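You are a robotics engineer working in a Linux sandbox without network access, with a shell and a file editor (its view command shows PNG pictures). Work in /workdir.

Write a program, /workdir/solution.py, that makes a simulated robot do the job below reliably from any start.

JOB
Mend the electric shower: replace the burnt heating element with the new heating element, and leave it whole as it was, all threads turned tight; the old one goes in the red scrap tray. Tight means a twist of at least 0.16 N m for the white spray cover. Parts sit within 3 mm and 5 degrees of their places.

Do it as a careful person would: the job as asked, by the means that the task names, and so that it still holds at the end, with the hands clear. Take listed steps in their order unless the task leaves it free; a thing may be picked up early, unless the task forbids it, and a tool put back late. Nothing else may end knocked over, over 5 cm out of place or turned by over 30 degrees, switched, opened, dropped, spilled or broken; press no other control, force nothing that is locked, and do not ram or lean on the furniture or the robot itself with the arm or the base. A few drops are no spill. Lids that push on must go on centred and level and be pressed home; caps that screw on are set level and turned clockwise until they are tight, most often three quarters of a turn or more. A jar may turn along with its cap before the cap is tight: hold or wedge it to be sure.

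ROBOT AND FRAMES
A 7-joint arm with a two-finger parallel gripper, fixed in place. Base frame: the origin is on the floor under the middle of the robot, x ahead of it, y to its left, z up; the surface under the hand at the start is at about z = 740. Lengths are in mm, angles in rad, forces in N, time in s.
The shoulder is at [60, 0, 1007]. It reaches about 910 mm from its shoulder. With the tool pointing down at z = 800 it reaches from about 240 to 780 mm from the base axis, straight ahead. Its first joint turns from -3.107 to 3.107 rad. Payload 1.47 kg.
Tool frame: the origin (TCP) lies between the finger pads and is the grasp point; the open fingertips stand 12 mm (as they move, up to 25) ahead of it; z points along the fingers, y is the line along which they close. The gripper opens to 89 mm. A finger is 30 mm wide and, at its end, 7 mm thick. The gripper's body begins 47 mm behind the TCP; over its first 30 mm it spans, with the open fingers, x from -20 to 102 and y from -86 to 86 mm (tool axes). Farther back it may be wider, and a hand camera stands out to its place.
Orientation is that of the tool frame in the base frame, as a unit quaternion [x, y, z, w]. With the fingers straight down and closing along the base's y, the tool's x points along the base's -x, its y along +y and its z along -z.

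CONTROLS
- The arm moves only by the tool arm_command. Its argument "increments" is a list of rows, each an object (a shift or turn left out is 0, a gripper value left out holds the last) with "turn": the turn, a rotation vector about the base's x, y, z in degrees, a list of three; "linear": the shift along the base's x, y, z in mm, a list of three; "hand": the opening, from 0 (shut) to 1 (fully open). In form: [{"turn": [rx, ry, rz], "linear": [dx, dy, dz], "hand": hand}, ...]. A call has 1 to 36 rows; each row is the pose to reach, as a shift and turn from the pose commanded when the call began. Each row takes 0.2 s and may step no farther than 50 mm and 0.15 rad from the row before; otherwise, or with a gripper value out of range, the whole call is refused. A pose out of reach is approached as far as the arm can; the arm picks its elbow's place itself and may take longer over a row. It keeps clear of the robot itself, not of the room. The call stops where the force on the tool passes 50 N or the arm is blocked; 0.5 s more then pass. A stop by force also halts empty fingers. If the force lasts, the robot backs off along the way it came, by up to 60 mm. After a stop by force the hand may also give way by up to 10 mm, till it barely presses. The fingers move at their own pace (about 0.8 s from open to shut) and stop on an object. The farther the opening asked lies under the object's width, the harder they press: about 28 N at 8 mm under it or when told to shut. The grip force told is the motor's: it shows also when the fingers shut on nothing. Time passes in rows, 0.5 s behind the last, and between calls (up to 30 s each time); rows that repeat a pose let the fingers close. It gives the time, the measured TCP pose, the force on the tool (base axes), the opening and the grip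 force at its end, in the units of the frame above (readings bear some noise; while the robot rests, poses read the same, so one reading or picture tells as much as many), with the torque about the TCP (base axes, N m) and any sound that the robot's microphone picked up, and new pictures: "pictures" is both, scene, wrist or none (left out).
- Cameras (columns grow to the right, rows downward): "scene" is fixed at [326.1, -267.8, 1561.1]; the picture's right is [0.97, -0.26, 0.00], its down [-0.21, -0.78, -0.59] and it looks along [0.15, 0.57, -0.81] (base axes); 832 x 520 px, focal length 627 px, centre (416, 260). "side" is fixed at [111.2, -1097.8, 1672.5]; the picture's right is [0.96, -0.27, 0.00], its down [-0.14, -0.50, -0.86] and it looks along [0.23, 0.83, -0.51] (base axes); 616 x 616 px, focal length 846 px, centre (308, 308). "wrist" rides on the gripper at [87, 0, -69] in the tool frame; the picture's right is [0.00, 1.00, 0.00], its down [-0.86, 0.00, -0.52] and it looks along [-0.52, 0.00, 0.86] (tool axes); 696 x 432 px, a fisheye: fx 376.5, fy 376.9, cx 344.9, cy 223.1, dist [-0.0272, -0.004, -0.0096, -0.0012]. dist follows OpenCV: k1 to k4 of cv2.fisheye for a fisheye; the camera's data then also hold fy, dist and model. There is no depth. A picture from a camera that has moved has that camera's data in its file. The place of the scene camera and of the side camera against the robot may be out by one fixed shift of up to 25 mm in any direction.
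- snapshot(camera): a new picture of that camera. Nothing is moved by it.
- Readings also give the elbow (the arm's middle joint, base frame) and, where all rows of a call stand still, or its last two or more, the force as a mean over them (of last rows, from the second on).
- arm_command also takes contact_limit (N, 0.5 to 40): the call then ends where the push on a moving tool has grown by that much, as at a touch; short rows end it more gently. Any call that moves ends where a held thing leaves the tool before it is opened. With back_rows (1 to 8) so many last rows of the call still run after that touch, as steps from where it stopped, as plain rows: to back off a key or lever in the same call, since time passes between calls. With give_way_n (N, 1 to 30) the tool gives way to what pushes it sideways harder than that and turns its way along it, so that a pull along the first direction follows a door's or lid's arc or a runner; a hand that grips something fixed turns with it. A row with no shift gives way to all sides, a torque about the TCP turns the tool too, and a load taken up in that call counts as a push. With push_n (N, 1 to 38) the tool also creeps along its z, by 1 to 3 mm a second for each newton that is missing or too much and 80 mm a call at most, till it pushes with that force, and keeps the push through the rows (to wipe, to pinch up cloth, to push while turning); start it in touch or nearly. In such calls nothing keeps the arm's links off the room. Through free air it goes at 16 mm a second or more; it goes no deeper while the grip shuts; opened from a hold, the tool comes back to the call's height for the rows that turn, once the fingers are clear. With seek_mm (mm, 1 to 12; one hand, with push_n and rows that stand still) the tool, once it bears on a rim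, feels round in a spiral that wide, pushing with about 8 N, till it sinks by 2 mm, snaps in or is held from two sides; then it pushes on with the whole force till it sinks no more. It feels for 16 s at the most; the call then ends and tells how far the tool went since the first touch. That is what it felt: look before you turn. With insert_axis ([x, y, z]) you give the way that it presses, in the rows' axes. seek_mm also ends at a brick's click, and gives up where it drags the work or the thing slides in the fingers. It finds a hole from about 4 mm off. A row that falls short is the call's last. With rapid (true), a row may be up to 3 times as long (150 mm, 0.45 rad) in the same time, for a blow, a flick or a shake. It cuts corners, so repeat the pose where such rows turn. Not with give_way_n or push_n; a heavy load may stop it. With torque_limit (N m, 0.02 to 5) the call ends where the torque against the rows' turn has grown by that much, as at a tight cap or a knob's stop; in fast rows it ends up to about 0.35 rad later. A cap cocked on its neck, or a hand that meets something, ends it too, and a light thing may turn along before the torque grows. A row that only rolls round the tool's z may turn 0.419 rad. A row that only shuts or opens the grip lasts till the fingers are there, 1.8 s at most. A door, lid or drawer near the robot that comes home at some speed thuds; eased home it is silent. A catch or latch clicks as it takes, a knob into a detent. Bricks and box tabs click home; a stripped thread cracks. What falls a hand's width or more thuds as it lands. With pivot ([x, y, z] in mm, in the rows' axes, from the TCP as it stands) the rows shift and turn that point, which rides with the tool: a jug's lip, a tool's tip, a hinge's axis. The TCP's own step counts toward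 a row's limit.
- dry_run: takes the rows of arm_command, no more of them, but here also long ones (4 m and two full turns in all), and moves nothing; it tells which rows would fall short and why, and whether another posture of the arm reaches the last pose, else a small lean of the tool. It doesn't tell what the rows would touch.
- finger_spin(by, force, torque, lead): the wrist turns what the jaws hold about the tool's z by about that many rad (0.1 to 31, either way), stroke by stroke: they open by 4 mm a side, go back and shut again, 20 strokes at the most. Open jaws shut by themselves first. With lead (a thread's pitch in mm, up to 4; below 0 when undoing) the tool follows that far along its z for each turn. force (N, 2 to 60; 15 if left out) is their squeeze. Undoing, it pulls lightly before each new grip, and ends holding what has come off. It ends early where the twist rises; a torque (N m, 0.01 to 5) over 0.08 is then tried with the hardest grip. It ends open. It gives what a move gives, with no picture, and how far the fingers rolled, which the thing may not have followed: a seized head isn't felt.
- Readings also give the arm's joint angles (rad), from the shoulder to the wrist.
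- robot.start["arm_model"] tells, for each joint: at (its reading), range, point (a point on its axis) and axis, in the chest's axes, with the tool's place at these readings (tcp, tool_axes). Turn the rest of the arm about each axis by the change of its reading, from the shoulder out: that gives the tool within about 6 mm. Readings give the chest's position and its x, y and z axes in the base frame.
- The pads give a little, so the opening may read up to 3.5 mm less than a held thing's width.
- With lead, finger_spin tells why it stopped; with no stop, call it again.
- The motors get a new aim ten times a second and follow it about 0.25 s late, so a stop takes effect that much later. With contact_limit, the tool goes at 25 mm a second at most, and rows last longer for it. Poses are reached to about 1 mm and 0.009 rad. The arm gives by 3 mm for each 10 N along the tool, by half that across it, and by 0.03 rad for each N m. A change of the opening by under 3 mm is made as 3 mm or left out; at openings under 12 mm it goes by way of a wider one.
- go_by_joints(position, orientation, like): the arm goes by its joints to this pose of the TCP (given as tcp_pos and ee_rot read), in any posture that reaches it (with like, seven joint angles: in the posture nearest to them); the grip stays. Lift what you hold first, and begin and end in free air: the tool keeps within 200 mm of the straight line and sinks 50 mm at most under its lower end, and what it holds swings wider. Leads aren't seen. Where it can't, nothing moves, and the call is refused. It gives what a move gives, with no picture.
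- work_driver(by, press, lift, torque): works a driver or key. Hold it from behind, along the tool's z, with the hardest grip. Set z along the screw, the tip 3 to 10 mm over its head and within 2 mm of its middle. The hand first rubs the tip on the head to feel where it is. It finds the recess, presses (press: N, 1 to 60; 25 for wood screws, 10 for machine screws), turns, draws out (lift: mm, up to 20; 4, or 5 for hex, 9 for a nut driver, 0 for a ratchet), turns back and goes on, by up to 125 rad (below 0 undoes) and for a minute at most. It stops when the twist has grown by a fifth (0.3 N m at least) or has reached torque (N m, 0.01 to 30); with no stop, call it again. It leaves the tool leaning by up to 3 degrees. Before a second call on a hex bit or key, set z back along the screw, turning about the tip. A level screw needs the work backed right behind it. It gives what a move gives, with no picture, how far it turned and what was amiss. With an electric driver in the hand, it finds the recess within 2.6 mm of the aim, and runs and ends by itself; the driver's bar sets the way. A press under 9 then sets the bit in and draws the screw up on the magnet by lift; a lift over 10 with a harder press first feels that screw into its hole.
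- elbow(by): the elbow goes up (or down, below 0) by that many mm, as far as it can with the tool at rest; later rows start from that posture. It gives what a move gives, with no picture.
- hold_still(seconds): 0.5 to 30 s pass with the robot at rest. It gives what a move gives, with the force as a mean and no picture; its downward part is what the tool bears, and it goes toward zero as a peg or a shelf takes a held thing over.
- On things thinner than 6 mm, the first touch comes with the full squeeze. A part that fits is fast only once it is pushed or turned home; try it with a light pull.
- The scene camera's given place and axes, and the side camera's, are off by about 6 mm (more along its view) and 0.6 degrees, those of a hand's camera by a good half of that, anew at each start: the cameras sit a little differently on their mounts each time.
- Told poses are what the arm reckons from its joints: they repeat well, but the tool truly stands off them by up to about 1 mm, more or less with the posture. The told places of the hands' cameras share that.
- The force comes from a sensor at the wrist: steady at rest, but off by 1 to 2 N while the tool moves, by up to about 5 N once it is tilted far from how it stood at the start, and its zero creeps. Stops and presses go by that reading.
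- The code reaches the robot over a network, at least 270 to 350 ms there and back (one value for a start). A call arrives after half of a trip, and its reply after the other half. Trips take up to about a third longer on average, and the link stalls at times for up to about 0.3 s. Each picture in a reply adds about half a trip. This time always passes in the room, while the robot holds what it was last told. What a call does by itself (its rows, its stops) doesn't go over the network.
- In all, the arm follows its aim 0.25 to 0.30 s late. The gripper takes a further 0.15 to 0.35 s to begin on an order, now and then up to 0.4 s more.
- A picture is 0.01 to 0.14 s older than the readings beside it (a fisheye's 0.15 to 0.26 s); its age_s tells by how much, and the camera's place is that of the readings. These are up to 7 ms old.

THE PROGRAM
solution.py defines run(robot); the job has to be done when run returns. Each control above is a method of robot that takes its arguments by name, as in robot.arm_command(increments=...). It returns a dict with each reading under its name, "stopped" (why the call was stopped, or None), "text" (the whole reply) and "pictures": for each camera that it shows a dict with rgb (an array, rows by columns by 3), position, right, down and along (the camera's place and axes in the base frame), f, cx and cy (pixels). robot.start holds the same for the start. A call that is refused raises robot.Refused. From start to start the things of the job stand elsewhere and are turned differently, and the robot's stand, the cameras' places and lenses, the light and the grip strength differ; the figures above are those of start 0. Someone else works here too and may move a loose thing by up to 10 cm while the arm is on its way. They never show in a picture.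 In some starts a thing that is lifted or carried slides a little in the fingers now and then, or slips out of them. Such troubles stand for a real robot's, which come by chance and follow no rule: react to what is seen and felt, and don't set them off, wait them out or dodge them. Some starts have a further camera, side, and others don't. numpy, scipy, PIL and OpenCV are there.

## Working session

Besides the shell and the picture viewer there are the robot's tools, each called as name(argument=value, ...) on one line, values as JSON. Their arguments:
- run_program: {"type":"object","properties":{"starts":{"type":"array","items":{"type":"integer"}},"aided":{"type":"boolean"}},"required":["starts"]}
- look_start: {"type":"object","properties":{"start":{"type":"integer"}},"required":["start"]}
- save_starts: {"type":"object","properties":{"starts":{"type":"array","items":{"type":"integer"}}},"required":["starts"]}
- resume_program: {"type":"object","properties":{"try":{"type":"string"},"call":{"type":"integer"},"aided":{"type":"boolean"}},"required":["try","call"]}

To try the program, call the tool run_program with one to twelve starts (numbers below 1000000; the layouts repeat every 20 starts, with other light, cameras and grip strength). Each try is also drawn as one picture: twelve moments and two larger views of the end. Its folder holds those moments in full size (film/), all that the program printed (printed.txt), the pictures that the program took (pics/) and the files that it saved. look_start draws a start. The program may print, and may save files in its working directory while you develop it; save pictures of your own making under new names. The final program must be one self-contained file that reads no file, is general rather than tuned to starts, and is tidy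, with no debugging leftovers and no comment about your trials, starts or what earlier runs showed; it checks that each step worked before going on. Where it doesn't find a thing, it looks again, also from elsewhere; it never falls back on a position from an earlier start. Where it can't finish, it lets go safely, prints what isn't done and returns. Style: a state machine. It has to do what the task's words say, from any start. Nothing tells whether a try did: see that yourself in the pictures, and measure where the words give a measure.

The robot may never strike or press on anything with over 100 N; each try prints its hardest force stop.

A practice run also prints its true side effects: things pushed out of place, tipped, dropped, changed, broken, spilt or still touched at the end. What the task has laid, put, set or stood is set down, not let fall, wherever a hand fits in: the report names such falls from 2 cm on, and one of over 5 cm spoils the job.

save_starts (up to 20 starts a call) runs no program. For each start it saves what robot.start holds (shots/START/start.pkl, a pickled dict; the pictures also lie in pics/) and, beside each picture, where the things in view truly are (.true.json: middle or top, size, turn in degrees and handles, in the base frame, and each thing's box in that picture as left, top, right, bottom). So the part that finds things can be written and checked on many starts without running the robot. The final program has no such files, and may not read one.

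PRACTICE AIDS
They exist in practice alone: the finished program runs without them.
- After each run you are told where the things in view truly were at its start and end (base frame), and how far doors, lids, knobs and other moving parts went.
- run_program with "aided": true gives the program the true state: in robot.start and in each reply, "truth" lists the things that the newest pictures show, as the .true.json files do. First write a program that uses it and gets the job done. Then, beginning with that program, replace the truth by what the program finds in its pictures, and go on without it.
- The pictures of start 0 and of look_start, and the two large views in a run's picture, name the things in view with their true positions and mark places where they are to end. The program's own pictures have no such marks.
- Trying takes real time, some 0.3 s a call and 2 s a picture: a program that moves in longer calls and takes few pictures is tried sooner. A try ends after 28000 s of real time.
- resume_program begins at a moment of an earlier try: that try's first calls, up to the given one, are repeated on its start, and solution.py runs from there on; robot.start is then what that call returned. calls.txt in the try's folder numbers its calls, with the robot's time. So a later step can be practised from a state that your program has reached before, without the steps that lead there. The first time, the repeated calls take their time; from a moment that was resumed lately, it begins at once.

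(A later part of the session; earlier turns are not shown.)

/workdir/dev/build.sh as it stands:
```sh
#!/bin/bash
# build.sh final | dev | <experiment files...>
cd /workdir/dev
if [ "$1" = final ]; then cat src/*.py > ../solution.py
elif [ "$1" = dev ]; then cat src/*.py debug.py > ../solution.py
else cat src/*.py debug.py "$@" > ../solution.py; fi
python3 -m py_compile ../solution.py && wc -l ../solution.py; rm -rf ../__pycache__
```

```bash
cd /workdir/dev; cat src/50_plan.py src/55_scout.py src/58_grip.py
```

```text
# ---------------------------------------------------------------- what stands on the table

class Solid:
    """The upright prism under a convex part."""

    def __init__(self, points):
        self.sides, self.top = ConvexHull(points[:, :2]).equations, points[:, 2].max()

    def gaps(self, points):
        return np.maximum((points[..., :2] @ self.sides[:, :2].T + self.sides[:, 2]).max(-1), points[..., 2] - self.top)


class Bench:
    """The table, the known things on it, and the patches that no picture showed bare."""

    CELL, CORNER, CELLS = 4.0, np.array([100.0, -950.0]), (225, 475)
    TALL, LEAN = 272.0, 0.2     # whatever is unknown counts as a leaflet that tall, leaning back by that slope

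    def __init__(self, height):
        self.height = height
        self.poses, self.solids = {}, {}
        self.table = np.ones(self.CELLS, bool)
        self.gap_to_unknown = np.zeros(self.CELLS)

    def put(self, shape, pose):
        self.poses[shape] = pose
        self.solids[shape] = [Solid(pose @ points) for _, points in shape.parts]

    def take(self, shape):
        self.poses.pop(shape, None)
        self.solids.pop(shape, None)

    def surface(self, corner=CORNER, cells=CELLS, cell=CELL):
        """A grid of points on the table."""
        level = corner + np.moveaxis(np.indices(cells), 0, 2) * cell
        return np.dstack([level, np.full(cells, self.height)])

    def lookup(self, chart, points):
        cells = np.clip(((points[..., :2] - self.CORNER) / self.CELL).round().astype(int), 0, np.array(self.CELLS) - 1)
        return chart[cells[..., 0], cells[..., 1]]

    def gaps(self, points, skip=()):
        """How far points are from the known things."""
        gaps = [solid.gaps(points) for shape, solids in self.solids.items() if shape not in skip for solid in solids]
        return np.min(gaps + [np.full(points.shape[:-1], 1e3)], axis=0)

    def floor(self, point, skip=()):
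        """The height of the surface under a point."""
        return max([self.height] + [solid.top for shape, solids in self.solids.items() if shape not in skip for solid in solids
                                    if solid.top < point[2] and solid.gaps(point * [1, 1, 0]) < 0])

    def chart(self, views):
        grid = self.surface()
        bare = np.dstack([view.shows([table], grid)[0] for view in views]).max(2) > 0.6
        patches, _ = ndimage.label(ndimage.binary_opening(bare | (self.gaps(grid) < 14), iterations=3))
        self.table = patches == np.bincount(patches[patches > 0]).argmax()
        self.table |= ~ndimage.binary_opening(~self.table, np.ones((9, 9)), border_value=1)
        unknown = ~self.table
        unknown[:int(np.median(self.table.argmax(0)[self.table.any(0)])) + 6] = False      # before the front edge
        self.gap_to_unknown = ndimage.distance_transform_edt(~unknown) * self.CELL

    def clearance(self, points, skip=()):
        """The least gap between points and all that stands on the table."""
        above = points[:, 2] - self.height
        unknown = np.maximum(self.lookup(self.gap_to_unknown, points - np.outer(above, self.LEAN * X)), above - self.TALL)
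        return float(np.minimum(unknown, self.gaps(points, skip)).min())

    def spots(self, near, room):
        """Free places on the table, the best first: with so much room round them, near a place and in easy reach."""
        grid = self.surface()[::5, ::5].reshape(-1, 3)
        free = np.minimum(self.lookup(ndimage.distance_transform_edt(self.table) * self.CELL, grid), self.gaps(grid))
        strain = np.maximum(np.linalg.norm(grid[:, :2], axis=1) - 600, 0)
        merit = np.minimum(free, room) - 0.2 * np.linalg.norm(grid - near, axis=1) - 0.5 * strain
        return [grid[index] for index in np.argsort(-merit)[:400] if free[index] > 0.55 * room]


# ---------------------------------------------------------------- getting about

def box_surface(low, high, spacing):
    edges = [np.linspace(a, b, int((b - a) / spacing) + 2) for a, b in zip(low, high)]
    points = np.array(list(itertools.product(*edges)))
    return points[np.any((points == low) | (points == high), axis=1)]


HAND_BODY = np.vstack([box_surface([-20, -86, -77], [102, 86, -47], 24), box_surface([62, -25, -95], [112, 25, -47], 24),
                       box_surface([-75, -30, -135], [-35, 30, -85], 24)]
                      + [circle(52, z, 12) for z in range(-290, -79, 35)])
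NOTHING = np.zeros((0, 3))


@lru_cache(maxsize=None)
def finger_points(opening):
    return np.vstack([box_surface(low, high, 9) for low, high in finger_boxes(opening)])


class Pilot:
    """Takes the hand, and what it holds, from place to place without meeting anything."""

    MARGIN = 14.0
    SAG = 14.0          # a load may have slid that far out of the fingers
    LOOSE = 92.0        # loose things may have been moved: long ways lead over the tallest of them

    def __init__(self, arm, camera, bench):
        self.arm, self.camera, self.bench, self.kinematics = arm, camera, bench, arm.kinematics
        self.load = NOTHING

    def clearance(self, pose, floor=0.0):
        points = pose @ np.vstack([HAND_BODY, finger_points(round(self.arm.opening)), self.load, self.load + [0, 0, self.SAG]])
        return min(self.bench.clearance(points), points[:, 2].min() - self.bench.height - floor)

    def can_work(self, grasp, skip=(), room=9.0):
        """Whether the arm reaches a grasp, with so much room round the hand."""
        body = grasp.pose @ HAND_BODY
        return (body[:, 2].min() - self.bench.height >= 9 and self.bench.clearance(body) >= room
                and self.bench.clearance(grasp.fingers, skip) >= 1.5
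                and self.kinematics.posture(grasp.hover, grasp.pose) is not None)

    def is_cramped(self, pose):
        """Whether the arm has to fold up so far for a pose that it may go over into an awkward posture."""
        return self.kinematics.wrist_distance(pose) < 370

    def is_roomy(self, grasp):
        return not self.is_cramped(grasp.pose) and self.can_work(grasp, room=30.0)

    def ways(self, goal, then):
        """Ways to a pose, the lowest first: straight, or as the joints would go if the wrist has to turn over."""
        kinematics, start = self.kinematics, self.arm.aim
        posture = kinematics.posture(goal, *then)
        heights = np.arange(min(start.p[2], goal.p[2]), self.bench.height + 420, 10)
        floor = self.LOOSE if level_distance(start.p, goal.p) > 40 else 0.0
        for by_joints, height in itertools.product((False, True), heights):
            first, last = start.at_height(max(height, start.p[2])), goal.at_height(max(height, goal.p[2]))
            if not by_joints:
                way = [first] + straight_way(first, last)
            else:
                ends = kinematics.follow(self.arm.joints, first), posture if posture is None else kinematics.follow(posture, last)
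                if ends[0] is None or ends[1] is None:
                    continue
                way = [first] + kinematics.joint_way(*ends)[1:-1] + [last]
            if all(self.clearance(pose, floor) >= self.MARGIN for pose in way) and (
                    by_joints or kinematics.follow(self.arm.joints, *way, goal, *then) is not None):
                yield way

    def unwind(self):
        """Brings the arm back into its usual posture, high over the table."""
        arm, bearing = self.arm, np.clip(self.kinematics.bearing(self.arm.pose.p), -60, 60)
        place = np.r_[self.kinematics.shoulder[:2], self.bench.height + 370] + 490 * direction(bearing)
        arm.strive(arm.aim.at_height(max(arm.aim.p[2], place[2] - 40)))
        arm.strive(Pose(place, aligning(arm.aim.R[:, 2], -UP) @ arm.aim.R))
        home = Pose(place, hand_axes(bearing))
        arm.swing(home, self.kinematics.posture(home))

    def travel(self, goal, *then):
        """Goes to a pose, in a posture from which the further poses lie straight on."""
        awkward = abs(self.arm.joints[2]) > 1.0 and not self.arm.holding and level_distance(self.arm.aim.p, goal.p) > 40
        way = None if awkward else next(self.ways(goal, then), None)
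        if way is None:
            self.unwind()
            way = next(self.ways(goal, then), None)
        if way is None:
            raise Trouble("there is no free way for the hand")
        corners = [self.arm.aim] + way + [goal]
        self.arm.trace([pose for a, b in zip(corners, corners[1:]) if np.abs(a.step_to(b)).max() > 1e-3
                        for pose in straight_way(a, b)] + [goal])

    def viewpoint(self, target, distance, side=0.0, pitch=31.0):
        """A free pose for a look at a target, as near as may be to one asked; or None."""
        for extra, swing, tip in itertools.product((0, 60, 140), (0, 40, -40, 90, -90), (0, -16, 16, -31, 30)):
            pose = self.camera.aimed(target, distance + extra, self.kinematics.bearing(target) + side + swing, pitch + tip)
            if (self.clearance(pose, self.LOOSE) >= self.MARGIN and 290 < self.kinematics.wrist_distance(pose) < 695
                    and self.kinematics.posture(pose) is not None):
                return pose
        return None

    def look_at(self, target, distance, side=0.0, pitch=31.0):
        """A view of a target from above; `side` is the camera's heading, counted from the arm's."""
        pose = self.viewpoint(target, distance, side, pitch)
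        if pose is None:
            raise Trouble("a place cannot be looked at")
        self.travel(pose)
        return self.camera.look(self.load)


# ---------------------------------------------------------------- looking for things

def guises(shape):
    return (COVER, FALLEN_COVER) if shape is COVER else (shape,)


class Scout:
    """Finds the shower and the loose things, and enters them on the bench."""

    def __init__(self, pilot):
        self.pilot, self.camera, self.bench = pilot, pilot.camera, pilot.bench
        self.views, self.shower = [], None

    def sweep(self, side=0.0):
        """Views of the whole table from high up."""
        kinematics = self.pilot.kinematics
        foot = np.r_[kinematics.shoulder[:2], self.bench.height]
        bearings = (-32, 8, 45) if kinematics.bearing(self.pilot.arm.pose.p) < 8 else (45, 8, -32)
        return [self.pilot.look_at(foot + 520 * direction(bearing), 500, side) for bearing in bearings]

    def candidates(self, shape, views, around=None, rise=0.0):
        """Likely poses of a thing, the best first: all over the table, or round a place."""
        corner, cells = (Bench.CORNER, 2 * np.array(Bench.CELLS)) if around is None else (around[:2] - 200, (200, 200))
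        surface = self.bench.surface(corner, cells, 2.0) + rise * UP
        on_table, poses = ndimage.binary_fill_holes(self.bench.table), []
        for _, pose in sorted((hit for view in views for hit in search(view, shape, surface)), key=lambda hit: -hit[0]):
            if self.bench.lookup(on_table, pose.p) and all(level_distance(pose.p, other.p) > 20 for other in poses):
                poses.append(pose)
        return poses[:4]

    def spot(self, shape, views, around=None):
        """The pose of a thing that the views show resting in its usual way, or None."""
        return next(filter(None, (measure(views, shape, guess) for guess in self.candidates(shape, views, around))), None)

    def find(self, shape):
        """The pose of a loose thing: it is looked for where it was last, then all over the table."""
        for side in (0, 50):
            for place in self.places(shape, side):
                pose = self.examine(shape, place, side)
                if pose and shape is not TRAY and level_distance(pose.p, place) > 50:
                    pose = self.examine(shape, pose.p, side)
                if pose:
                    self.bench.put(shape, pose)
                    return pose
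        raise Trouble(f"the {shape.name} was not found")

    def places(self, shape, side):
        if shape in self.bench.poses:
            yield self.bench.poses[shape].p
        views = self.sweep(side)
        for guise in guises(shape):
            yield from (pose.p for pose in self.candidates(guise, views))

    def examine(self, shape, place, side):
        """The pose of a thing near a place, or None."""
        floor, distance = np.r_[place[:2], self.bench.height], 200 + 1.2 * shape.radius
        target = floor + (PLATE_TOP if level_distance(place, self.shower.p) < 90 else shape.radius / 2) * UP
        stands = [(side, 31)] if shape is TRAY else [(side, 31), (side + 70, 0), (side - 70, 0)]
        if not all(self.pilot.viewpoint(target, distance, *stand) for stand in stands):
            return None
        views = [self.pilot.look_at(target, distance, *stand) for stand in stands]
        if shape is TRAY:
            return self.spot(shape, views, around=place)
        pose = next(filter(None, (recognise(views, guise, floor) for guise in guises(shape))), None)
        if pose and shape is CUP:
            return self.tell_ends(pose)
        if not pose and shape in ELEMENTS and level_distance(place, self.shower.p) < 30 and not self.socket_is_empty():
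            return self.shower @ Pose(SEATS[shape] * UP)
        return pose

    def tell_ends(self, cup):
        """The cup's pose with its z to the closed end, from a look at one of the ends."""
        bearing, other_way = self.pilot.kinematics.bearing(cup.p), Pose(0 * UP, turn(X, 180))
        if cup.R[:, 2] @ (direction(bearing) + 2 * UP) < 0:
            cup = cup @ other_way
        face, tilt = cup @ Pose(CUP_HALF * UP), tilt_of(cup.R[:, 2])
        side = wrap(heading_of(cup.R[:, 2]) - bearing) if tilt > 45 else 0
        return cup @ other_way if unevenness(self.pilot.look_at(face.p, 220, side, 31 - tilt / 2), face) > 0.1 else cup

    def socket_is_empty(self):
        socket = self.shower @ Pose(SOCKET_TOP * UP)
        return find_socket(self.pilot.look_at(socket.p, 180), socket) is not None

    def survey(self, side):
        """Finds the shower and charts the table."""
        views = self.sweep(side)
        for guess in self.candidates(COVER, views, rise=COVER_SEAT - COVER_SKIRT):
            views.append(self.pilot.look_at(guess.p, 280, side))
            cover = measure(views, COVER, guess)
            if cover:
                self.views = views + [self.pilot.look_at(cover.p + [x, y, -COVER_SEAT], 430, side)
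                                      for x, y in ((-130, -170), (-130, 170), (10, 170))]
                self.chart(cover)
                return
        raise Trouble("the shower was not found")

    def calibrate(self, height):
        """Corrects the camera on the cover, whose height is known, and charts the table anew."""
        cover = self.bench.poses[COVER].at_height(height)
        self.views += [self.pilot.look_at(cover.p, distance, side, pitch) for distance, side, pitch in (
            (170, 0, 25), (150, 90, 0), (160, 140, -5), (250, 70, 15),
            (250, -70, 15), (160, -140, -5), (150, -90, 0), (150, 0, 0))]
        self.chart(calibrate(self.camera, self.views, cover, height))

    def chart(self, cover):
        foot = cover.p - COVER_SEAT * UP
        wide = [view for view in self.views if view.eye.p[2] > foot[2] + 350]
        patches = [Patch(view, SHOWER, foot) for view in wide]
        guess = max((Pose(foot, turn(UP, heading)) for heading in SHOWER.headings),
                    key=lambda pose: sum(patch.overlap(pose)[0].sum() for patch in patches))
        self.shower, _ = fit_shape(wide, SHOWER, guess, swivel(UP, 100))
        self.bench.height = foot[2]
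        self.bench.put(SHOWER_BODY, self.shower)
        self.bench.put(COVER, cover)
        self.bench.chart(self.views)
        for shape in (TRAY, BOARD, NEW_ELEMENT):
            pose = self.spot(shape, wide)
            if pose:
                self.bench.put(shape, pose)
        self.bench.chart(self.views)


# ---------------------------------------------------------------- ways to grip

HOVER = 60.0            # distance from a grip at which the hand takes a last look
KNOB_OPENING = 58
PLUG_PITCH = 55.0       # an element taken off the table at this pitch can be stood up by turning the wrist


class Grasp:
    """A pose of the hand at a thing, with the opening before the grip and the width gripped.

    The hand comes from the direction `way`.  With `feel`, it first dips to touch the surface that is to be
    2 mm under its shut fingertips.  A part that is held `ready` can go straight on to the shower.
    """

    def __init__(self, pose, opening, width=0.0, cost=0.0, way=UP, feel=False, ready=False):
        self.pose, self.opening, self.width, self.cost, self.feel, self.ready = pose, opening, width, cost, feel, ready
        self.hover = pose.shifted(HOVER * way)
        self.dip = feel * (2 + (fingertip(opening) - fingertip(width)) * pose.R[2, 2])

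    @cached_property
    def fingers(self):
        """Points of the open fingers where they come the lowest."""
        return self.pose.shifted(-max(self.dip - 2, 0) * UP) @ finger_points(self.opening)

    def resembles(self, other):
        step = self.pose.step_to(other.pose)
        return np.linalg.norm(step[:3]) < 3.5 and np.linalg.norm(step[3:]) < 0.15


def reaching(spot, axes, width, normal, depth):
    """The hand's pose with its pads at a spot and its fingertips so deep beyond that, against a normal."""
    tip = fingertip(width)
    pose = hand_with([-11 * np.clip(2 * axes[:, 0] @ normal, -1, 1), 0, tip - 5.5], spot, axes)
    foremost = np.min((pose @ fingertip_corners(width) - spot) @ normal)
    return pose.shifted(-(depth + foremost) * normal)


def axial_grasp(shape, pose, axes, cost=0.0):
    """Across the axis of the cover's knob, of the cup or of an element that stands."""
    axis = pose.R[:, 2]
    ready = axes[:, 2] @ axis < -0.995
    if shape is COVER:
        hand = reaching(pose @ (11 * UP), axes, 2 * KNOB_RADIUS, axis, 7.2)
        return Grasp(hand, KNOB_OPENING, 2 * KNOB_RADIUS, cost, way=-axes[:, 2], ready=ready)
    rise, opening, width = (12.0, 74, 50) if shape is CUP else (7.5, 44, 20)
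    return Grasp(reaching(pose @ (rise * UP), axes, width, UP, 10.0), opening, width, cost, ready=ready)


def round_grasps(shape, pose, facing):
    """Grips at the cover or the cup: the more in line with its axis, the better."""
    axis = pose.R[:, 2]
    standing = abs(axis[2]) > 0.998
    headings = facing + np.array([0, 45, -45, 90, -90, 135, -135]) if standing else heading_of(-axis) + np.array([0, 180])
    for heading, limit in itertools.product(headings, (55, 45, 35, 20)):
        in_line = -np.degrees(np.arctan2(axis @ direction(heading), axis[2]))
        for pitch in (limit, -limit) if standing and axis[2] < 0 else [np.clip(in_line, -limit, limit)]:
            cost = abs(wrap(in_line - pitch)) / 25 + abs(wrap(heading - facing)) / 400 + (pitch < -19)
            yield axial_grasp(shape, pose, hand_axes(heading, pitch), cost)


def element_grasps(element, bench):
    """Grips at an element that lies: the one for plugging it in, then others across it and from end to end."""

    def grasp(spot, heading, pitch, opening, width, cost, ready=False):
        place, axes = element @ spot, hand_axes(heading_of(-element.R[:, 2]) + heading, pitch)
        depth = place[2] - bench.floor(place, ELEMENTS) - 2
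        slant = tilt_of(abs(element.R.T @ axes[:, 2])[::-1])
        cost += 0 if ready else slant / 25 + 3 * (slant > 65)
        return Grasp(reaching(place, axes, width, UP, min(depth, 10)), opening, width, cost, feel=depth < 12, ready=ready)

    if abs(element.R[2, 0]) > 0.999 and element.p[2] < bench.height + ELEMENT_RADIUS + 2:
        yield grasp(21 * UP, 0, PLUG_PITCH, 38, 20, -2, ready=True)
    across = [(21 * UP, 0, 38, 20, 0), (12 * UP, 0, 38, 20, 0.5), (21 * UP, 0, 29, 20, 2), (-10 * UP, 0, 42, 24, 2)]
    lengthwise = [(side * Y, 90, 68, 54, 2 + abs(side) / 5) for side in (0, -4, 4, -8, 8)]
    for (spot, heading, *rest), flip, pitch in itertools.product(across + lengthwise, (0, 180), (0, 20, -20, 35, -35, 50)):
        yield grasp(spot, heading + flip, pitch, *rest)
```

```bash
cd /workdir/dev; cat src/60_job.py; cat r1.py
```

```text
# ---------------------------------------------------------------- handling the parts

THREAD_LENGTH, THREAD_PITCH = 6.0, 2.5
TIGHT = 0.27            # N m, well over the 0.16 N m asked for


class Fitter:
    """What the hand can do with the part that is being worked on."""

    def __init__(self, robot):
        self.arm = Arm(robot)
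        self.camera = Camera(self.arm)
        self.bench = Bench(740.0)
        self.pilot = Pilot(self.arm, self.camera, self.bench)
        self.scout = Scout(self.pilot)
        self.part = self.in_hand = None
        self.failed_grasps = []

    @property
    def facing(self):
        return heading_of(self.scout.shower.R[:, 0])

    def on_axis(self, height):
        """A pose on the shower's axis, so high over the table."""
        return self.scout.shower @ Pose(height * UP)

    # ---- taking

    def grasps(self, pose):
        return element_grasps(pose, self.bench) if self.part in ELEMENTS else round_grasps(self.part, pose, self.facing)

    def best(self, grasps):
        """The workable grasp that costs the least, leaves the fingers the most room and has not failed before."""
        def rank(grasp):
            failures = sum(map(grasp.resembles, self.failed_grasps))
            return grasp.cost + 2 * failures - min(8, self.bench.clearance(grasp.fingers, [self.part]))

        for grasp in sorted(grasps, key=rank):
            if self.pilot.can_work(grasp, [self.part]):
                return grasp
        raise Trouble(f"there is no room for the hand with the {self.part.name}")

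    def approach(self, plan):
        """Goes over the part, makes sure of its pose and puts the open fingers round it.  Gives pose and grasp."""
        expected = self.bench.poses[self.part]
        grasp = plan(expected)
        self.pilot.travel(grasp.hover, grasp.pose)
        pose = measure([self.camera.look()], self.part, expected) or self.scout.find(self.part)
        self.bench.put(self.part, pose)
        if level_distance(pose.p, expected.p) > 8:
            raise Trouble(f"the {self.part.name} has moved")
        grasp = plan(pose)
        self.pilot.travel(grasp.hover, grasp.pose)
        self.arm.grip(grasp.opening)
        self.failed_grasps.append(grasp)        # till it holds
        if grasp.feel:
            if abs(self.touch_down(grasp.pose.shifted(-grasp.dip * UP))) > 3:
                raise Trouble(f"the fingers did not get down beside the {self.part.name}")
            self.arm.shift(grasp.dip * UP)
        else:
            self.arm.lower(grasp.pose)
        return pose, grasp

    def shut(self, width):
        self.arm.grip(0)
        if not -8 < self.arm.opening - width < 5:
            raise Trouble(f"the grip missed the {self.part.name}")
        self.arm.holding, self.failed_grasps = True, []

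    def carry(self, in_hand):
        """Notes that the part now goes with the hand, in this pose of the tool frame."""
        if self.part not in ELEMENTS:
            in_hand = Pose(in_hand.p, aligning(-UP, in_hand.R[:, 2]) @ turn(X, 180))
        self.in_hand, self.pilot.load = in_hand, in_hand @ self.part.points
        self.bench.take(self.part)

    def look_in_hand(self):
        """Measures how the cover or the cup sits in the fingers, and tells whether it could."""
        seen = self.part not in ELEMENTS and measure_held(self.camera.look(), self.part, self.in_hand)
        if seen:
            self.carry(seen)
        return bool(seen)

    # ---- putting

    def pitches(self):
        """The hand's pitches that put the held part down at rest, the usual way first; else those that come nearest."""
        ups = [self.in_hand.R @ up for up, _ in self.part.rests]
        pitches = [float(np.degrees(np.arctan2(up[0], -up[2]))) for up in ups if abs(up[1]) < 0.7]
        return [pitch for pitch in pitches if abs(pitch) < 70] or [50.0, -50.0]

    def put_down(self, spot, heading, pitch, cost=0.0):
        """The grasp in which the held part has come down on a spot."""
        axes = hand_axes(heading, pitch)
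        lowest = min((self.pilot.load @ axes[2]).min(), (fingertip_corners(self.arm.opening) @ axes[2]).min() - 2)
        pose = hand_with(self.in_hand.p, spot, axes).at_height(spot[2] - lowest)
        return Grasp(pose, round(self.arm.opening) + 20, cost=cost + 3 * self.pilot.is_cramped(pose))

    def out_of_the_way(self, place, distance):
        """Whether a place is so far from where there is other work to do."""
        work = [self.scout.shower, self.bench.poses.get(NEW_ELEMENT)]
        return all(level_distance(place, pose.p) > distance for pose in work if pose)

    def parking(self):
        """A spot on the table, a heading and a pitch for putting the held part down so that it is easy to take again."""
        spots = [spot for spot in self.bench.spots(near=self.scout.shower @ (-150 * X), room=130) if self.out_of_the_way(spot, 240)]
        for pitch, spot in itertools.product(self.pitches(), spots):
            bearing = self.arm.kinematics.bearing(spot)
            sides = [70, -70, 110, -110, 30, -30, 150, -150, 0]
            for heading in [self.facing] * (self.part not in ELEMENTS) + [bearing + side for side in sides]:
                first = self.put_down(spot, heading, pitch)
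                if self.pilot.is_roomy(first) and self.pilot.is_roomy(
                        min(self.grasps(first.pose @ self.in_hand), key=lambda grasp: grasp.cost)):
                    return spot, heading, pitch
        raise Trouble("there is no free place on the table")

    def touch_down(self, pose, early=4.0, late=5.0, force=3.0):
        """Comes down on to a pose till it touches, and gives how far above that pose it did."""
        if not self.arm.move(pose.shifted(early * UP), pace=5.0, contact_limit=max(force, 5.0)):
            if not self.arm.move(pose.shifted(-late * UP), pace=1.5, contact_limit=force, rest=1):
                return -late
        return self.arm.pose.p[2] - pose.p[2]

    def release(self):
        """Lets go and rises clear."""
        arm = self.arm
        if self.in_hand:
            self.bench.put(self.part, arm.pose @ self.in_hand)
        self.in_hand, self.pilot.load = None, NOTHING
        arm.grip(min(arm.opening + 20, OPEN))
        arm.strive(arm.aim.shifted(np.clip(self.bench.height + 300 - arm.pose.p[2], 0, HOVER) * UP))
        arm.aim = arm.pose
        arm.grip(OPEN)

    # ---- work on the shower

    def feel_top(self, height, within=4.0):
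        """Touches the top of what stands on the shower's axis, at about a height, with shut fingers.  Gives the true height."""
        pose = Pose(self.on_axis(0).p, hand_axes(self.facing)).at_height(height + fingertip(0))
        self.pilot.travel(pose.shifted(45 * UP), pose)
        self.arm.move(pose.shifted((within + 12) * UP), opening=0, rest=3)
        if abs(self.touch_down(pose, early=within, late=within + 1, force=2.0)) > within:
            raise Trouble(f"the {self.part.name} is not at its place on the shower")
        return self.arm.pose.p[2] - fingertip(0)

    def at_knob(self, rise, side):
        """The hand's pose at the knob of the cover, which stands so far above its seat."""
        cover = self.on_axis(COVER_SEAT + rise)
        return axial_grasp(COVER, cover, hand_axes(self.arm.kinematics.bearing(cover.p) + side)).pose

    def approach_knob(self):
        """Puts the open fingers round the knob of the cover on the shower, and gives how far that is above its seat."""
        cover, _ = self.approach(lambda pose: axial_grasp(COVER, pose, hand_axes(self.facing)))
        return float(np.clip(cover.p[2] - self.on_axis(COVER_SEAT).p[2], 0, THREAD_LENGTH))

    def grip_knob(self, rise, side):
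        """Lets go of the knob, rolls the hand to a side and grips again."""
        self.arm.grip(KNOB_OPENING)
        self.arm.move(self.at_knob(rise, 0))
        self.arm.settle(self.at_knob(rise, side))
        self.shut(2 * KNOB_RADIUS)

    def turn_knob(self, rise, sense, pace, **limits):
        """Turns the gripped knob by half a turn along its thread: off (sense 1) or on (-1)."""
        shares = np.linspace(0, 1, round(180 / pace) + 1)[1:]
        return self.arm.trace([self.at_knob(rise + sense * share * THREAD_PITCH / 2, sense * (180 * share - 90))
                               for share in shares], **limits)

    def find_holes(self, socket, tips, axes):
        """Looks at the pins over the socket and taps round for the holes.

        `tips` is where the pins end in the tool frame.  Gives None once they are in, else a better idea of that place."""
        arm = self.arm
        arm.settle(hand_with(tips, socket @ (9 * UP), axes))
        view = self.camera.look()
        pins, socket = find_pins(view, Pose(view.hand @ tips, socket.R)), find_socket(view, socket)
        if pins is None or socket is None:
            raise Trouble("the pins or their holes are not seen")
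        tips = view.hand.inverse() @ pins.p
        spots = np.array(list(itertools.product(np.arange(-3.0, 5.1, 0.25), np.arange(-1.0, 1.1, 0.25))))
        belief = np.exp(-0.5 * np.sum(((spots - PIN_LEAD) / [1.3, 0.35]) ** 2, axis=1))
        for _ in range(9):
            x, y = spots[belief.argmax()]
            arm.settle(hand_with(tips, socket @ [x, y, 3.0], axes))
            arm.move(hand_with(tips, socket @ [x, y, -4.5], axes), pace=1.0, contact_limit=3.0, rest=1)
            tapped = socket.inverse() @ arm.pose @ tips
            if tapped[2] < -3.0:
                return None
            arm.shift(3 * UP)
            if abs(tapped[2]) > 1.6:
                break
            belief *= 1 - 0.9 * np.exp(-np.sum(((spots - tapped[:2]) / 0.7) ** 2, axis=1))
        return tips - axes.T @ UP * tapped[2]


# ---------------------------------------------------------------- the state machine

# The steps in their order: the part, whether it goes on, and the step in words.
STEPS = ((COVER, False, "taking the spray cover off"),
         (CUP, False, "taking the blue cup off"),
         (BURNT_ELEMENT, False, "putting the burnt heating element into the scrap tray"),
         (NEW_ELEMENT, True, "plugging the new heating element in"),
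         (CUP, True, "putting the blue cup back on"),
         (COVER, True, "screwing the spray cover on tight"))
PATIENCE = 16           # decisions and troubles that one step may take


class Job(Fitter):
    """Each state does something, checks it and gives the next state.

    survey -> gauge -> advance -> decide, and then for each step
        off:  unscrew | pull | pick -> park | scrap -> (locate) -> decide -> advance
        on:   pick -> (park -> locate -> decide -> pick) -> plug | set_on -> press | tighten -> inspect -> advance
    Any trouble leads to recover, and so to a fresh look for the part.
    """

    def __init__(self, robot):
        super().__init__(robot)
        self.part, self.fitting, self.step, self.tries = COVER, False, -1, 0
        self.tops, self.trouble = {}, None

    def run(self):
        state = self.survey
        while state:
            try:
                state = state()
            except (Trouble, self.arm.robot.Refused) as trouble:
                self.trouble, self.tries = trouble, self.tries + 1
                state = self.recover if self.tries < PATIENCE else self.give_up

    def is_seated(self, pose):
        off = self.on_axis(SEATS[self.part]).inverse() @ pose
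        return level_distance(off.p, UP) < 6 and -4 < off.p[2] < 9 and tilt_of(off.R[:, 2]) < (3 if self.part is COVER else 8)

    def is_put_away(self, pose):
        if self.part is BURNT_ELEMENT:
            return TRAY in self.bench.poses and all(abs(self.bench.poses[TRAY].inverse() @ pose.p) < [54, 34, 10])
        standing = tilt_of(pose.R[:, 2]) < 5 and abs(pose.p[2] - self.bench.height - self.part.lying.p[2]) < 5
        return standing and self.out_of_the_way(pose.p, 200)

    # ---- states that steer

    def survey(self):
        self.scout.survey(side=(0, 40, -40)[self.tries % 3])
        return self.gauge

    def gauge(self):
        """Feels the height of the cover and corrects the camera on it."""
        self.tops[COVER] = self.feel_top(self.on_axis(COVER_SEAT + KNOB_TOP).p[2], within=12.0)
        self.arm.shift(40 * UP, opening=OPEN)
        self.scout.calibrate(self.tops[COVER] - KNOB_TOP)
        for part in (CUP, BURNT_ELEMENT):
            self.bench.put(part, self.on_axis(SEATS[part]))
        return self.advance

    def advance(self):
        self.step, self.tries = self.step + 1, 0
        if self.step == len(STEPS):
            print("The shower is mended.")
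            return None
        self.part, self.fitting, _ = STEPS[self.step]
        return self.locate if self.part is NEW_ELEMENT else self.decide

    def locate(self):
        self.scout.find(self.part)
        return self.decide

    def decide(self):
        """Chooses the next state by where the part is."""
        self.tries += 1
        if self.tries > PATIENCE:
            raise Trouble(f"the {self.part.name} does not get to its place")
        pose = self.bench.poses[self.part]
        if self.is_seated(pose):
            if self.part is COVER:
                return self.tighten if self.fitting else self.unscrew
            return self.press if self.fitting else self.pull
        return self.advance if not self.fitting and self.is_put_away(pose) else self.pick

    def recover(self):
        """Puts down what is still in the hand, or gets the hand clear and looks again."""
        if self.in_hand and self.arm.holding:
            self.arm.shift(20 * UP)
            return self.park
        self.release()
        return self.locate if self.step >= 0 else self.survey

    def give_up(self):
        with contextlib.suppress(Trouble, self.arm.robot.Refused):
            if self.in_hand and self.arm.holding:
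                self.arm.move(self.arm.aim.at_height(self.bench.height), pace=5.0, contact_limit=5.0)
        with contextlib.suppress(Trouble, self.arm.robot.Refused):
            self.release()
        print(f"Stopped: {self.trouble}.  Not done:", "; ".join(words for *_, words in STEPS[max(self.step, 0):]))

    # ---- states that take a part

    def unscrew(self):
        rise = self.approach_knob()
        for _ in range(9):
            self.grip_knob(rise, -90)
            if rise > THREAD_LENGTH - 0.7:
                in_hand = self.arm.pose.inverse() @ self.on_axis(COVER_SEAT + rise)
                if not self.arm.shift(8 * UP, pace=2.0, contact_limit=8):
                    self.carry(in_hand)
                    return self.park
                self.arm.move(self.at_knob(rise, -90))
            self.turn_knob(rise, 1, pace=7.5)
            rise = min(rise + THREAD_PITCH / 2, THREAD_LENGTH)
        raise Trouble("the spray cover does not come off its thread")

    def pull(self):
        """Notes the height of the cup or the burnt element, and pulls it off the shower."""
        half, seat = self.part.points[:, 2].max(), self.on_axis(SEATS[self.part])
        top = self.feel_top(seat.p[2] + half)
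        self.tops.setdefault(self.part, top)
        self.arm.shift(20 * UP)
        pose = seat.at_height(top - half)
        grasp = axial_grasp(self.part, pose, hand_axes(self.facing))
        self.arm.grip(grasp.opening)
        self.arm.lower(grasp.pose)
        self.shut(grasp.width)
        self.carry(self.arm.pose.inverse() @ pose)
        self.arm.shift(30 * UP, pace=3.0, rest=1)
        return self.park if self.part is CUP else self.scrap

    def pick(self):
        """Takes the loose part, however it lies."""
        pose, grasp = self.approach(lambda pose: self.best(self.grasps(pose)))
        self.shut(grasp.width)
        self.carry(grasp.pose.inverse() @ pose)
        self.arm.shift(40 * UP, pace=20.0)
        if self.part is BURNT_ELEMENT:
            return self.scrap
        if not (self.fitting and grasp.ready):
            return self.park
        return self.plug if self.part is NEW_ELEMENT else self.set_on

    # ---- states that put it somewhere

    def park(self):
        """Puts the part on a free spot of the table, the right way up if the grip allows it."""
        spot, heading, pitch = self.parking()
        pose = self.put_down(spot, heading, pitch).pose
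        self.pilot.travel(pose.shifted(35 * UP), pose)
        seen = self.look_in_hand()
        pitch = min(self.pitches(), key=lambda now: abs(now - pitch))
        early = self.touch_down(self.put_down(spot, heading, pitch).pose, late=10.0)
        if early > 30:
            raise Trouble("something is in the way")
        self.release()
        return self.decide if seen and abs(early) < 4 and abs(pitch) < 10 else self.locate

    def scrap(self):
        """Lays the burnt element in the tray, as flat as the grip allows."""
        tray = self.scout.find(TRAY)
        pose = self.best(self.put_down(tray @ (TRAY_FLOOR * UP), heading_of(tray.R[:, 0]) + side, share * pitch,
                                       cost=abs(np.sin(np.radians(side))) + (1 - share) * abs(pitch) / 5)
                         for pitch in self.pitches() for share in (1, 0.7, 0.4) for side in range(0, 360, 15)).pose
        self.pilot.travel(pose.shifted(45 * UP), pose)
        if self.touch_down(pose, early=6.0, late=10.0) > 14:
            raise Trouble("the burnt heating element met the tray's rim")
        self.release()
        self.scout.find(TRAY)
        return self.locate

    def plug(self):
        """Stands the new element up and puts its pins into the socket."""
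        socket, axes = self.on_axis(SOCKET_TOP), hand_axes(self.facing + 180, PLUG_PITCH - 90)
        tips = self.in_hand @ (-ELEMENT_HALF * UP)
        # A touch on the flat plate beside the socket tells how low the pins hang.
        beside = hand_with(tips, socket @ [0, 36, PLATE_TOP - SOCKET_TOP], axes)
        self.pilot.travel(beside.shifted(40 * UP), beside)
        tips = tips - axes.T @ UP * self.touch_down(beside, early=14.0, late=8.0)
        self.arm.shift(18 * UP)
        for _ in range(3):
            tips = self.find_holes(socket, tips, axes)
            if tips is None:
                self.arm.shift(-7 * UP, pace=1.0, contact_limit=6)
                self.release()
                self.bench.put(NEW_ELEMENT, self.on_axis(SEATS[NEW_ELEMENT]))
                return self.press
        raise Trouble("the pins did not find their holes")

    def set_on(self):
        """Sets the cup or the cover on the shower, centred and level."""
        place = self.on_axis(SEATS[self.part] + (THREAD_LENGTH if self.part is COVER else 1.0)).p

        def seated():
            return hand_with(self.in_hand.p, place, hand_axes(self.facing, self.pitches()[0]))

        def is_on():
            self.look_in_hand()
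            return abs(self.arm.pose.p[2] - seated().p[2]) < 3

        self.pilot.travel(seated().shifted(80 * UP), seated())
        if not self.look_in_hand():
            raise Trouble(f"the {self.part.name} is not seen in the hand")
        self.arm.settle(seated().at_height(self.arm.aim.p[2]))
        self.touch_down(seated(), early=10.0)
        if not is_on():
            self.arm.bear(10, seek_mm=5)
            if not is_on():
                raise Trouble(f"the {self.part.name} does not go on")
        self.release()
        return self.tighten if self.part is COVER else self.press

    # ---- states that make it fast

    def press(self):
        """Presses the cup or the new element with the fingertips till its top is as low as it was before."""
        top = self.tops[CUP if self.part is CUP else BURNT_ELEMENT]
        self.feel_top(top)
        for _ in range(3):
            for force in (18, 37):
                self.arm.bear(force, seconds=1.4, give_way_n=1.5)
            self.arm.shift(25 * UP, rest=5)
            if self.feel_top(top) - top < 0.6:
                self.arm.shift(HOVER * UP, opening=OPEN)
                return self.advance
        raise Trouble(f"the {self.part.name} does not go home")

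    def tighten(self):
        rise = self.approach_knob()
        for _ in range(9):
            self.grip_knob(rise, 90)
            if self.turn_knob(rise - 0.6, -1, pace=4.5, torque_limit=0.2):
                for _ in range(12):
                    self.arm.move(Pose(self.arm.aim.p, turn(UP, -1.5) @ self.arm.aim.R), rest=2)
                    if self.arm.twist > TIGHT:
                        self.release()
                        return self.inspect
            rise = max(rise - THREAD_PITCH / 2, 0)
        self.release()
        return self.start_over

    def inspect(self):
        """Checks that the tight cover is level and as low as it was before."""
        seat = self.on_axis(COVER_SEAT)
        found = fit_cover(self.pilot.look_at(seat.p, 170, 0, 10), seat, level=False)
        if not found:
            raise Trouble("the spray cover is not seen on the shower")
        self.bench.put(COVER, found[0])
        return self.advance if found[0].p[2] - seat.p[2] < 2 and tilt_of(found[0].R[:, 2]) < 2 else self.start_over

    def start_over(self):
        """Takes off a cover that has not run home on its thread."""
        self.tries += 2
        return self.unscrew


def run(robot):
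    Job(robot).run()
from off import *
import off
G=off.__dict__
NAMES = {'blue cup': 'blue chamber cup', 'spray cover': 'white spray cover'}
_fs=fit_shape; LOG=[]
def fs(views,shape,*a,**k):
    r=_fs(views,shape,*a,**k); LOG.append((round(float(r[1][0]),2),[round(float(x),2) for x in r[1]])); return r
G['fit_shape']=fs
def triples(run):
    fs=sorted(glob.glob(f'/workdir/runs/{run}/[0-9]*.pkl')); i=0
    while i+2<len(fs):
        if all('examine' in f for f in fs[i:i+3]):
            ds=[pickle.load(open(f,'rb')) for f in fs[i:i+3]]
            if all(d['floor'] is not None and np.allclose(d['floor'],ds[0]['floor']) for d in ds) and 'scrap-' not in fs[i]:
                yield [int(os.path.basename(f)[:3]) for f in fs[i:i+3]]; i+=3; continue
        i+=1
def report(run,idx,shape):
    vs=load(run,idx); floor=vs[0].d['floor']; T={}
    for v in vs: T.update(v.truth)
    t=T.get(NAMES.get(shape.name,shape.name)); LOG.clear(); t0=time.time()
    r=recognise(vs,shape,floor); dt=time.time()-t0
    near=t and np.abs(np.array(t['centre'])-floor)[:2].max()<100
    c=r and r@([0,0,-29.5] if 'cover' in shape.name else [0,0,0])
    best=max([l[0] for l in LOG] or [0])
    if r is None and not near: return '' if best<0.5 else f'{run} {idx[0]} {shape.name[:5]} rejected {max(LOG)}'
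    return ' '.join(map(str,(run,idx[0],shape.name[:5],'near' if near else 'far ','MISSED' if r is None else ('%s'%(t and (c-t['centre']).round(1))+' tilt %.0f/%s roll %.0f'%(tilt_of(r.R[:,2]),t and t['tilt'],np.degrees(np.arcsin(abs(r.R[2,1]))))),best,[float(x) for x in LOG[-1][1]] if LOG else '','%.0fs'%dt,r and np.array([v.brightness(r@np.outer(np.arange(-10,11),UP)).mean() for v in vs]))))
def job(a):
    run,idx,k=a; return report(run,idx,[BURNT_ELEMENT,NEW_ELEMENT,COVER,FALLEN_COVER,CUP][k])
if __name__=='__main__':
  cv2.setNumThreads(1); jobs=[]
  for arg in sys.argv[1:]:
    run,*only=arg.split(':'); only=[int(x) for x in only[0].split(',')] if only else None
    for idx in triples(run):
        if only and idx[0] not in only: continue
        part=load(run,idx[:1])[0].d['part']
        jobs+=[(run,idx,k) for k in ([4] if 'cup' in part else [2,3] if 'cover' in part else [0,1])]
  import multiprocessing as mp
  with mp.Pool(2) as P:
    for r in P.imap(job,jobs):
        if r: print(r)
```

```bash
cd /workdir/dev; ./build.sh final
```

```text
1644 ../solution.py
```

run_program(starts=[409,411,416,401])

```text
start 409: the program ran to its end; ended at 802 s after 362 calls; force stops 0; side effects: none; picture: runs/041_start409/film.png
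truly, at the start (base frame, mm): new heating element middle [541.0, 152.0, 749.0], turned 85.0 degrees; white spray cover middle [570.0, 50.0, 850.0], turned -90.0 degrees; red scrap tray top [626.0, -150.0, 744.0], turned -75.0 degrees; element board middle [510.0, 240.0, 749.0], turned -90.0 degrees
truly, at the end (base frame, mm): new heating element middle [570.0, 50.0, 838.0], turned 91.0 degrees; white spray cover middle [570.0, 50.0, 850.0], turned 176.0 degrees; burnt heating element middle [629.0, -166.0, 753.0], turned 14.0 degrees; red scrap tray top [626.0, -150.0, 744.0], turned -75.0 degrees; element board middle [510.0, 240.0, 749.0], turned -90.0 degrees; red scrap tray middle [626.0, -150.0, 754.0], turned -75.0 degrees; leaflet middle [785.0, 385.0, 873.0], turned -91.0 degrees
The shower is mended.

start 411: the program ran to its end; ended at 800 s after 350 calls; force stops 0; side effects: none; picture: runs/041_start411/film.png
truly, at the start (base frame, mm): new heating element middle [444.0, 453.0, 749.0], turned 71.0 degrees; white spray cover middle [570.0, 300.0, 850.0], turned -90.0 degrees; red scrap tray top [461.0, 107.0, 744.0], turned -122.0 degrees
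truly, at the end (base frame, mm): new heating element middle [570.0, 300.0, 838.0], turned 91.0 degrees; white spray cover middle [570.0, 300.0, 850.0], turned 148.0 degrees; burnt heating element middle [469.0, 114.0, 753.0], turned 147.0 degrees; red scrap tray top [461.0, 107.0, 744.0], turned -122.0 degrees; element board middle [510.0, 490.0, 749.0], turned -90.0 degrees; red scrap tray middle [461.0, 107.0, 754.0], turned -122.0 degrees; leaflet middle [831.0, 429.0, 873.0], turned -83.0 degrees
The shower is mended.

start 416: the program ran to its end; ended at 670 s after 298 calls; force stops 0; side effects: none; picture: runs/041_start416/film.png
truly, at the start (base frame, mm): new heating element middle [437.0, 349.0, 749.0], turned -108.0 degrees; white spray cover middle [570.0, 250.0, 850.0], turned -90.0 degrees; red scrap tray top [505.0, 56.0, 744.0], turned -119.0 degrees; red scrap tray middle [505.0, 56.0, 754.0], turned -119.0 degrees
truly, at the end (base frame, mm): new heating element middle [570.0, 250.0, 838.0], turned 90.0 degrees; white spray cover middle [570.0, 250.0, 850.0], turned 162.0 degrees; burnt heating element middle [499.0, 48.0, 753.0], turned -29.0 degrees; red scrap tray top [505.0, 56.0, 744.0], turned -119.0 degrees; red scrap tray middle [505.0, 56.0, 754.0], turned -119.0 degrees; element board middle [510.0, 440.0, 749.0], turned -90.0 degrees; leaflet middle [867.0, 526.0, 873.0], turned -94.0 degrees
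The shower is mended.

start 401: the program ran to its end; ended at 599 s after 211 calls; force stops 0; side effects: none; picture: runs/041_start401/film.png
truly, at the start (base frame, mm): new heating element middle [618.0, 488.0, 749.0], turned 41.0 degrees; white spray cover middle [570.0, 350.0, 850.0], turned -90.0 degrees; red scrap tray top [441.0, 206.0, 744.0], turned -123.0 degrees; red scrap tray middle [441.0, 206.0, 754.0], turned -123.0 degrees
truly, at the end (base frame, mm): new heating element middle [618.0, 488.0, 749.0], turned 41.0 degrees; blue chamber cup middle [299.0, 530.0, 771.0], turned -90.0 degrees; white spray cover middle [320.0, 350.0, 787.0], turned 146.0 degrees; burnt heating element middle [446.0, 214.0, 753.0], turned 149.0 degrees; red scrap tray top [441.0, 206.0, 744.0], turned -123.0 degrees; element board middle [510.0, 540.0, 749.0], turned -90.0 degrees; leaflet middle [813.0, 429.0, 873.0], turned -85.0 degrees; red scrap tray middle [441.0, 206.0, 754.0], turned -123.0 degrees
Stopped: there is no room for the hand with the new heating element.  Not done: plugging the new heating element in; putting the blue cup back on; screwing the spray cover on tight
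```

View /workdir/runs/041_start401/film.png

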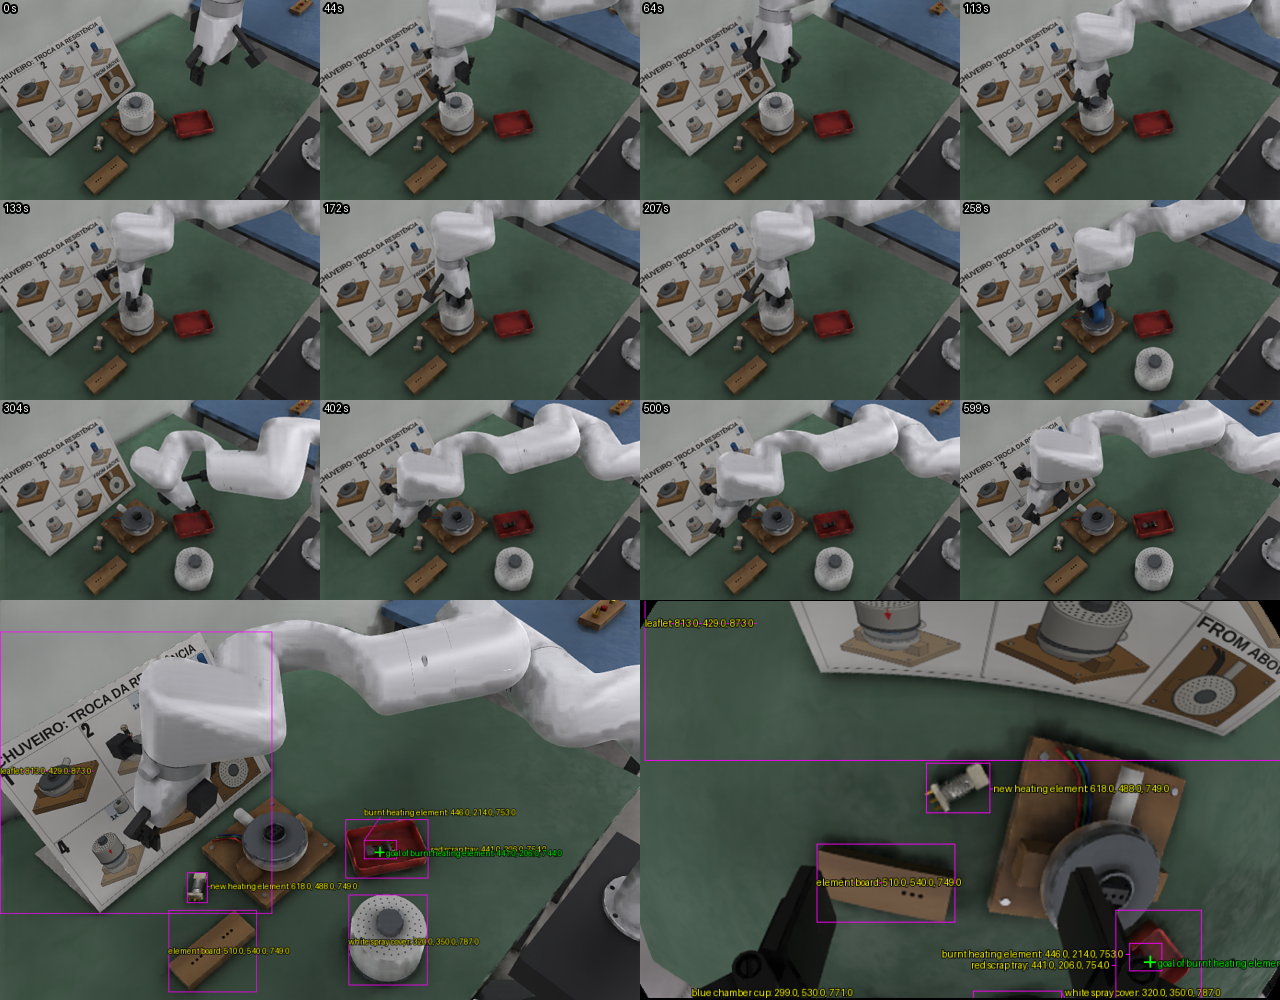

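```bash
cd /workdir/runs/041_start401; ls | head; ls pics | wc -l; ls pics | head -5; sed -n '60,120p' calls.txt | cut -c1-150; cat /workdir/dev/ed.py
```

```text
calls.txt
film
film.png
pics
printed.txt
solution.py
100
000_scene.json
000_scene.png
000_side.json
000_side.png
000_wrist.json
60 160.7 s arm_command
61 162.0 s arm_command
62 163.3 s arm_command
63 164.6 s arm_command
64 166.7 s arm_command
65 171.6 s arm_command
66 173.3 s arm_command
67 175.3 s arm_command
68 178.6 s arm_command
69 182.1 s arm_command
70 184.8 s arm_command
71 189.7 s arm_command
72 191.3 s arm_command
73 193.2 s arm_command
74 196.5 s arm_command
75 200.1 s arm_command
76 201.9 s arm_command
77 206.8 s arm_command
78 208.5 s arm_command
79 210.6 s arm_command
80 213.8 s arm_command
81 217.3 s arm_command
82 218.6 s arm_command
83 219.9 s arm_command
84 221.3 s arm_command
85 222.6 s arm_command
86 224.6 s arm_command
87 226.5 s arm_command
88 230.5 s arm_command
89 230.9 s snapshot
90 233.4 s arm_command
91 235.5 s arm_command
92 237.6 s arm_command
93 238.8 s arm_command
94 240.7 s arm_command
95 243.4 s arm_command
96 245.6 s arm_command
97 247.1 s arm_command
98 249.0 s arm_command
99 250.2 s arm_command
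100 252.6 s arm_command
101 255.6 s arm_command
102 257.7 s arm_command
103 261.0 s arm_command
104 265.1 s arm_command
105 265.5 s snapshot
106 268.1 s arm_command
107 270.2 s arm_command
108 272.1 s arm_command
109 273.5 s arm_command
110 275.7 s arm_command
111 278.9 s arm_command
112 280.6 s arm_command
113 282.1 s arm_command
114 284.0 s arm_command
115 285.1 s arm_command
116 287.4 s arm_command
117 290.2 s arm_command
118 292.3 s arm_command
119 295.6 s arm_command
120 298.1 s arm_command
def sub(p,*pairs):
    s=open(p).read()
    for a,b in pairs:
        assert s.count(a)==1,(p,a,s.count(a)); s=s.replace(a,b)
    open(p,'w').write(s)
```

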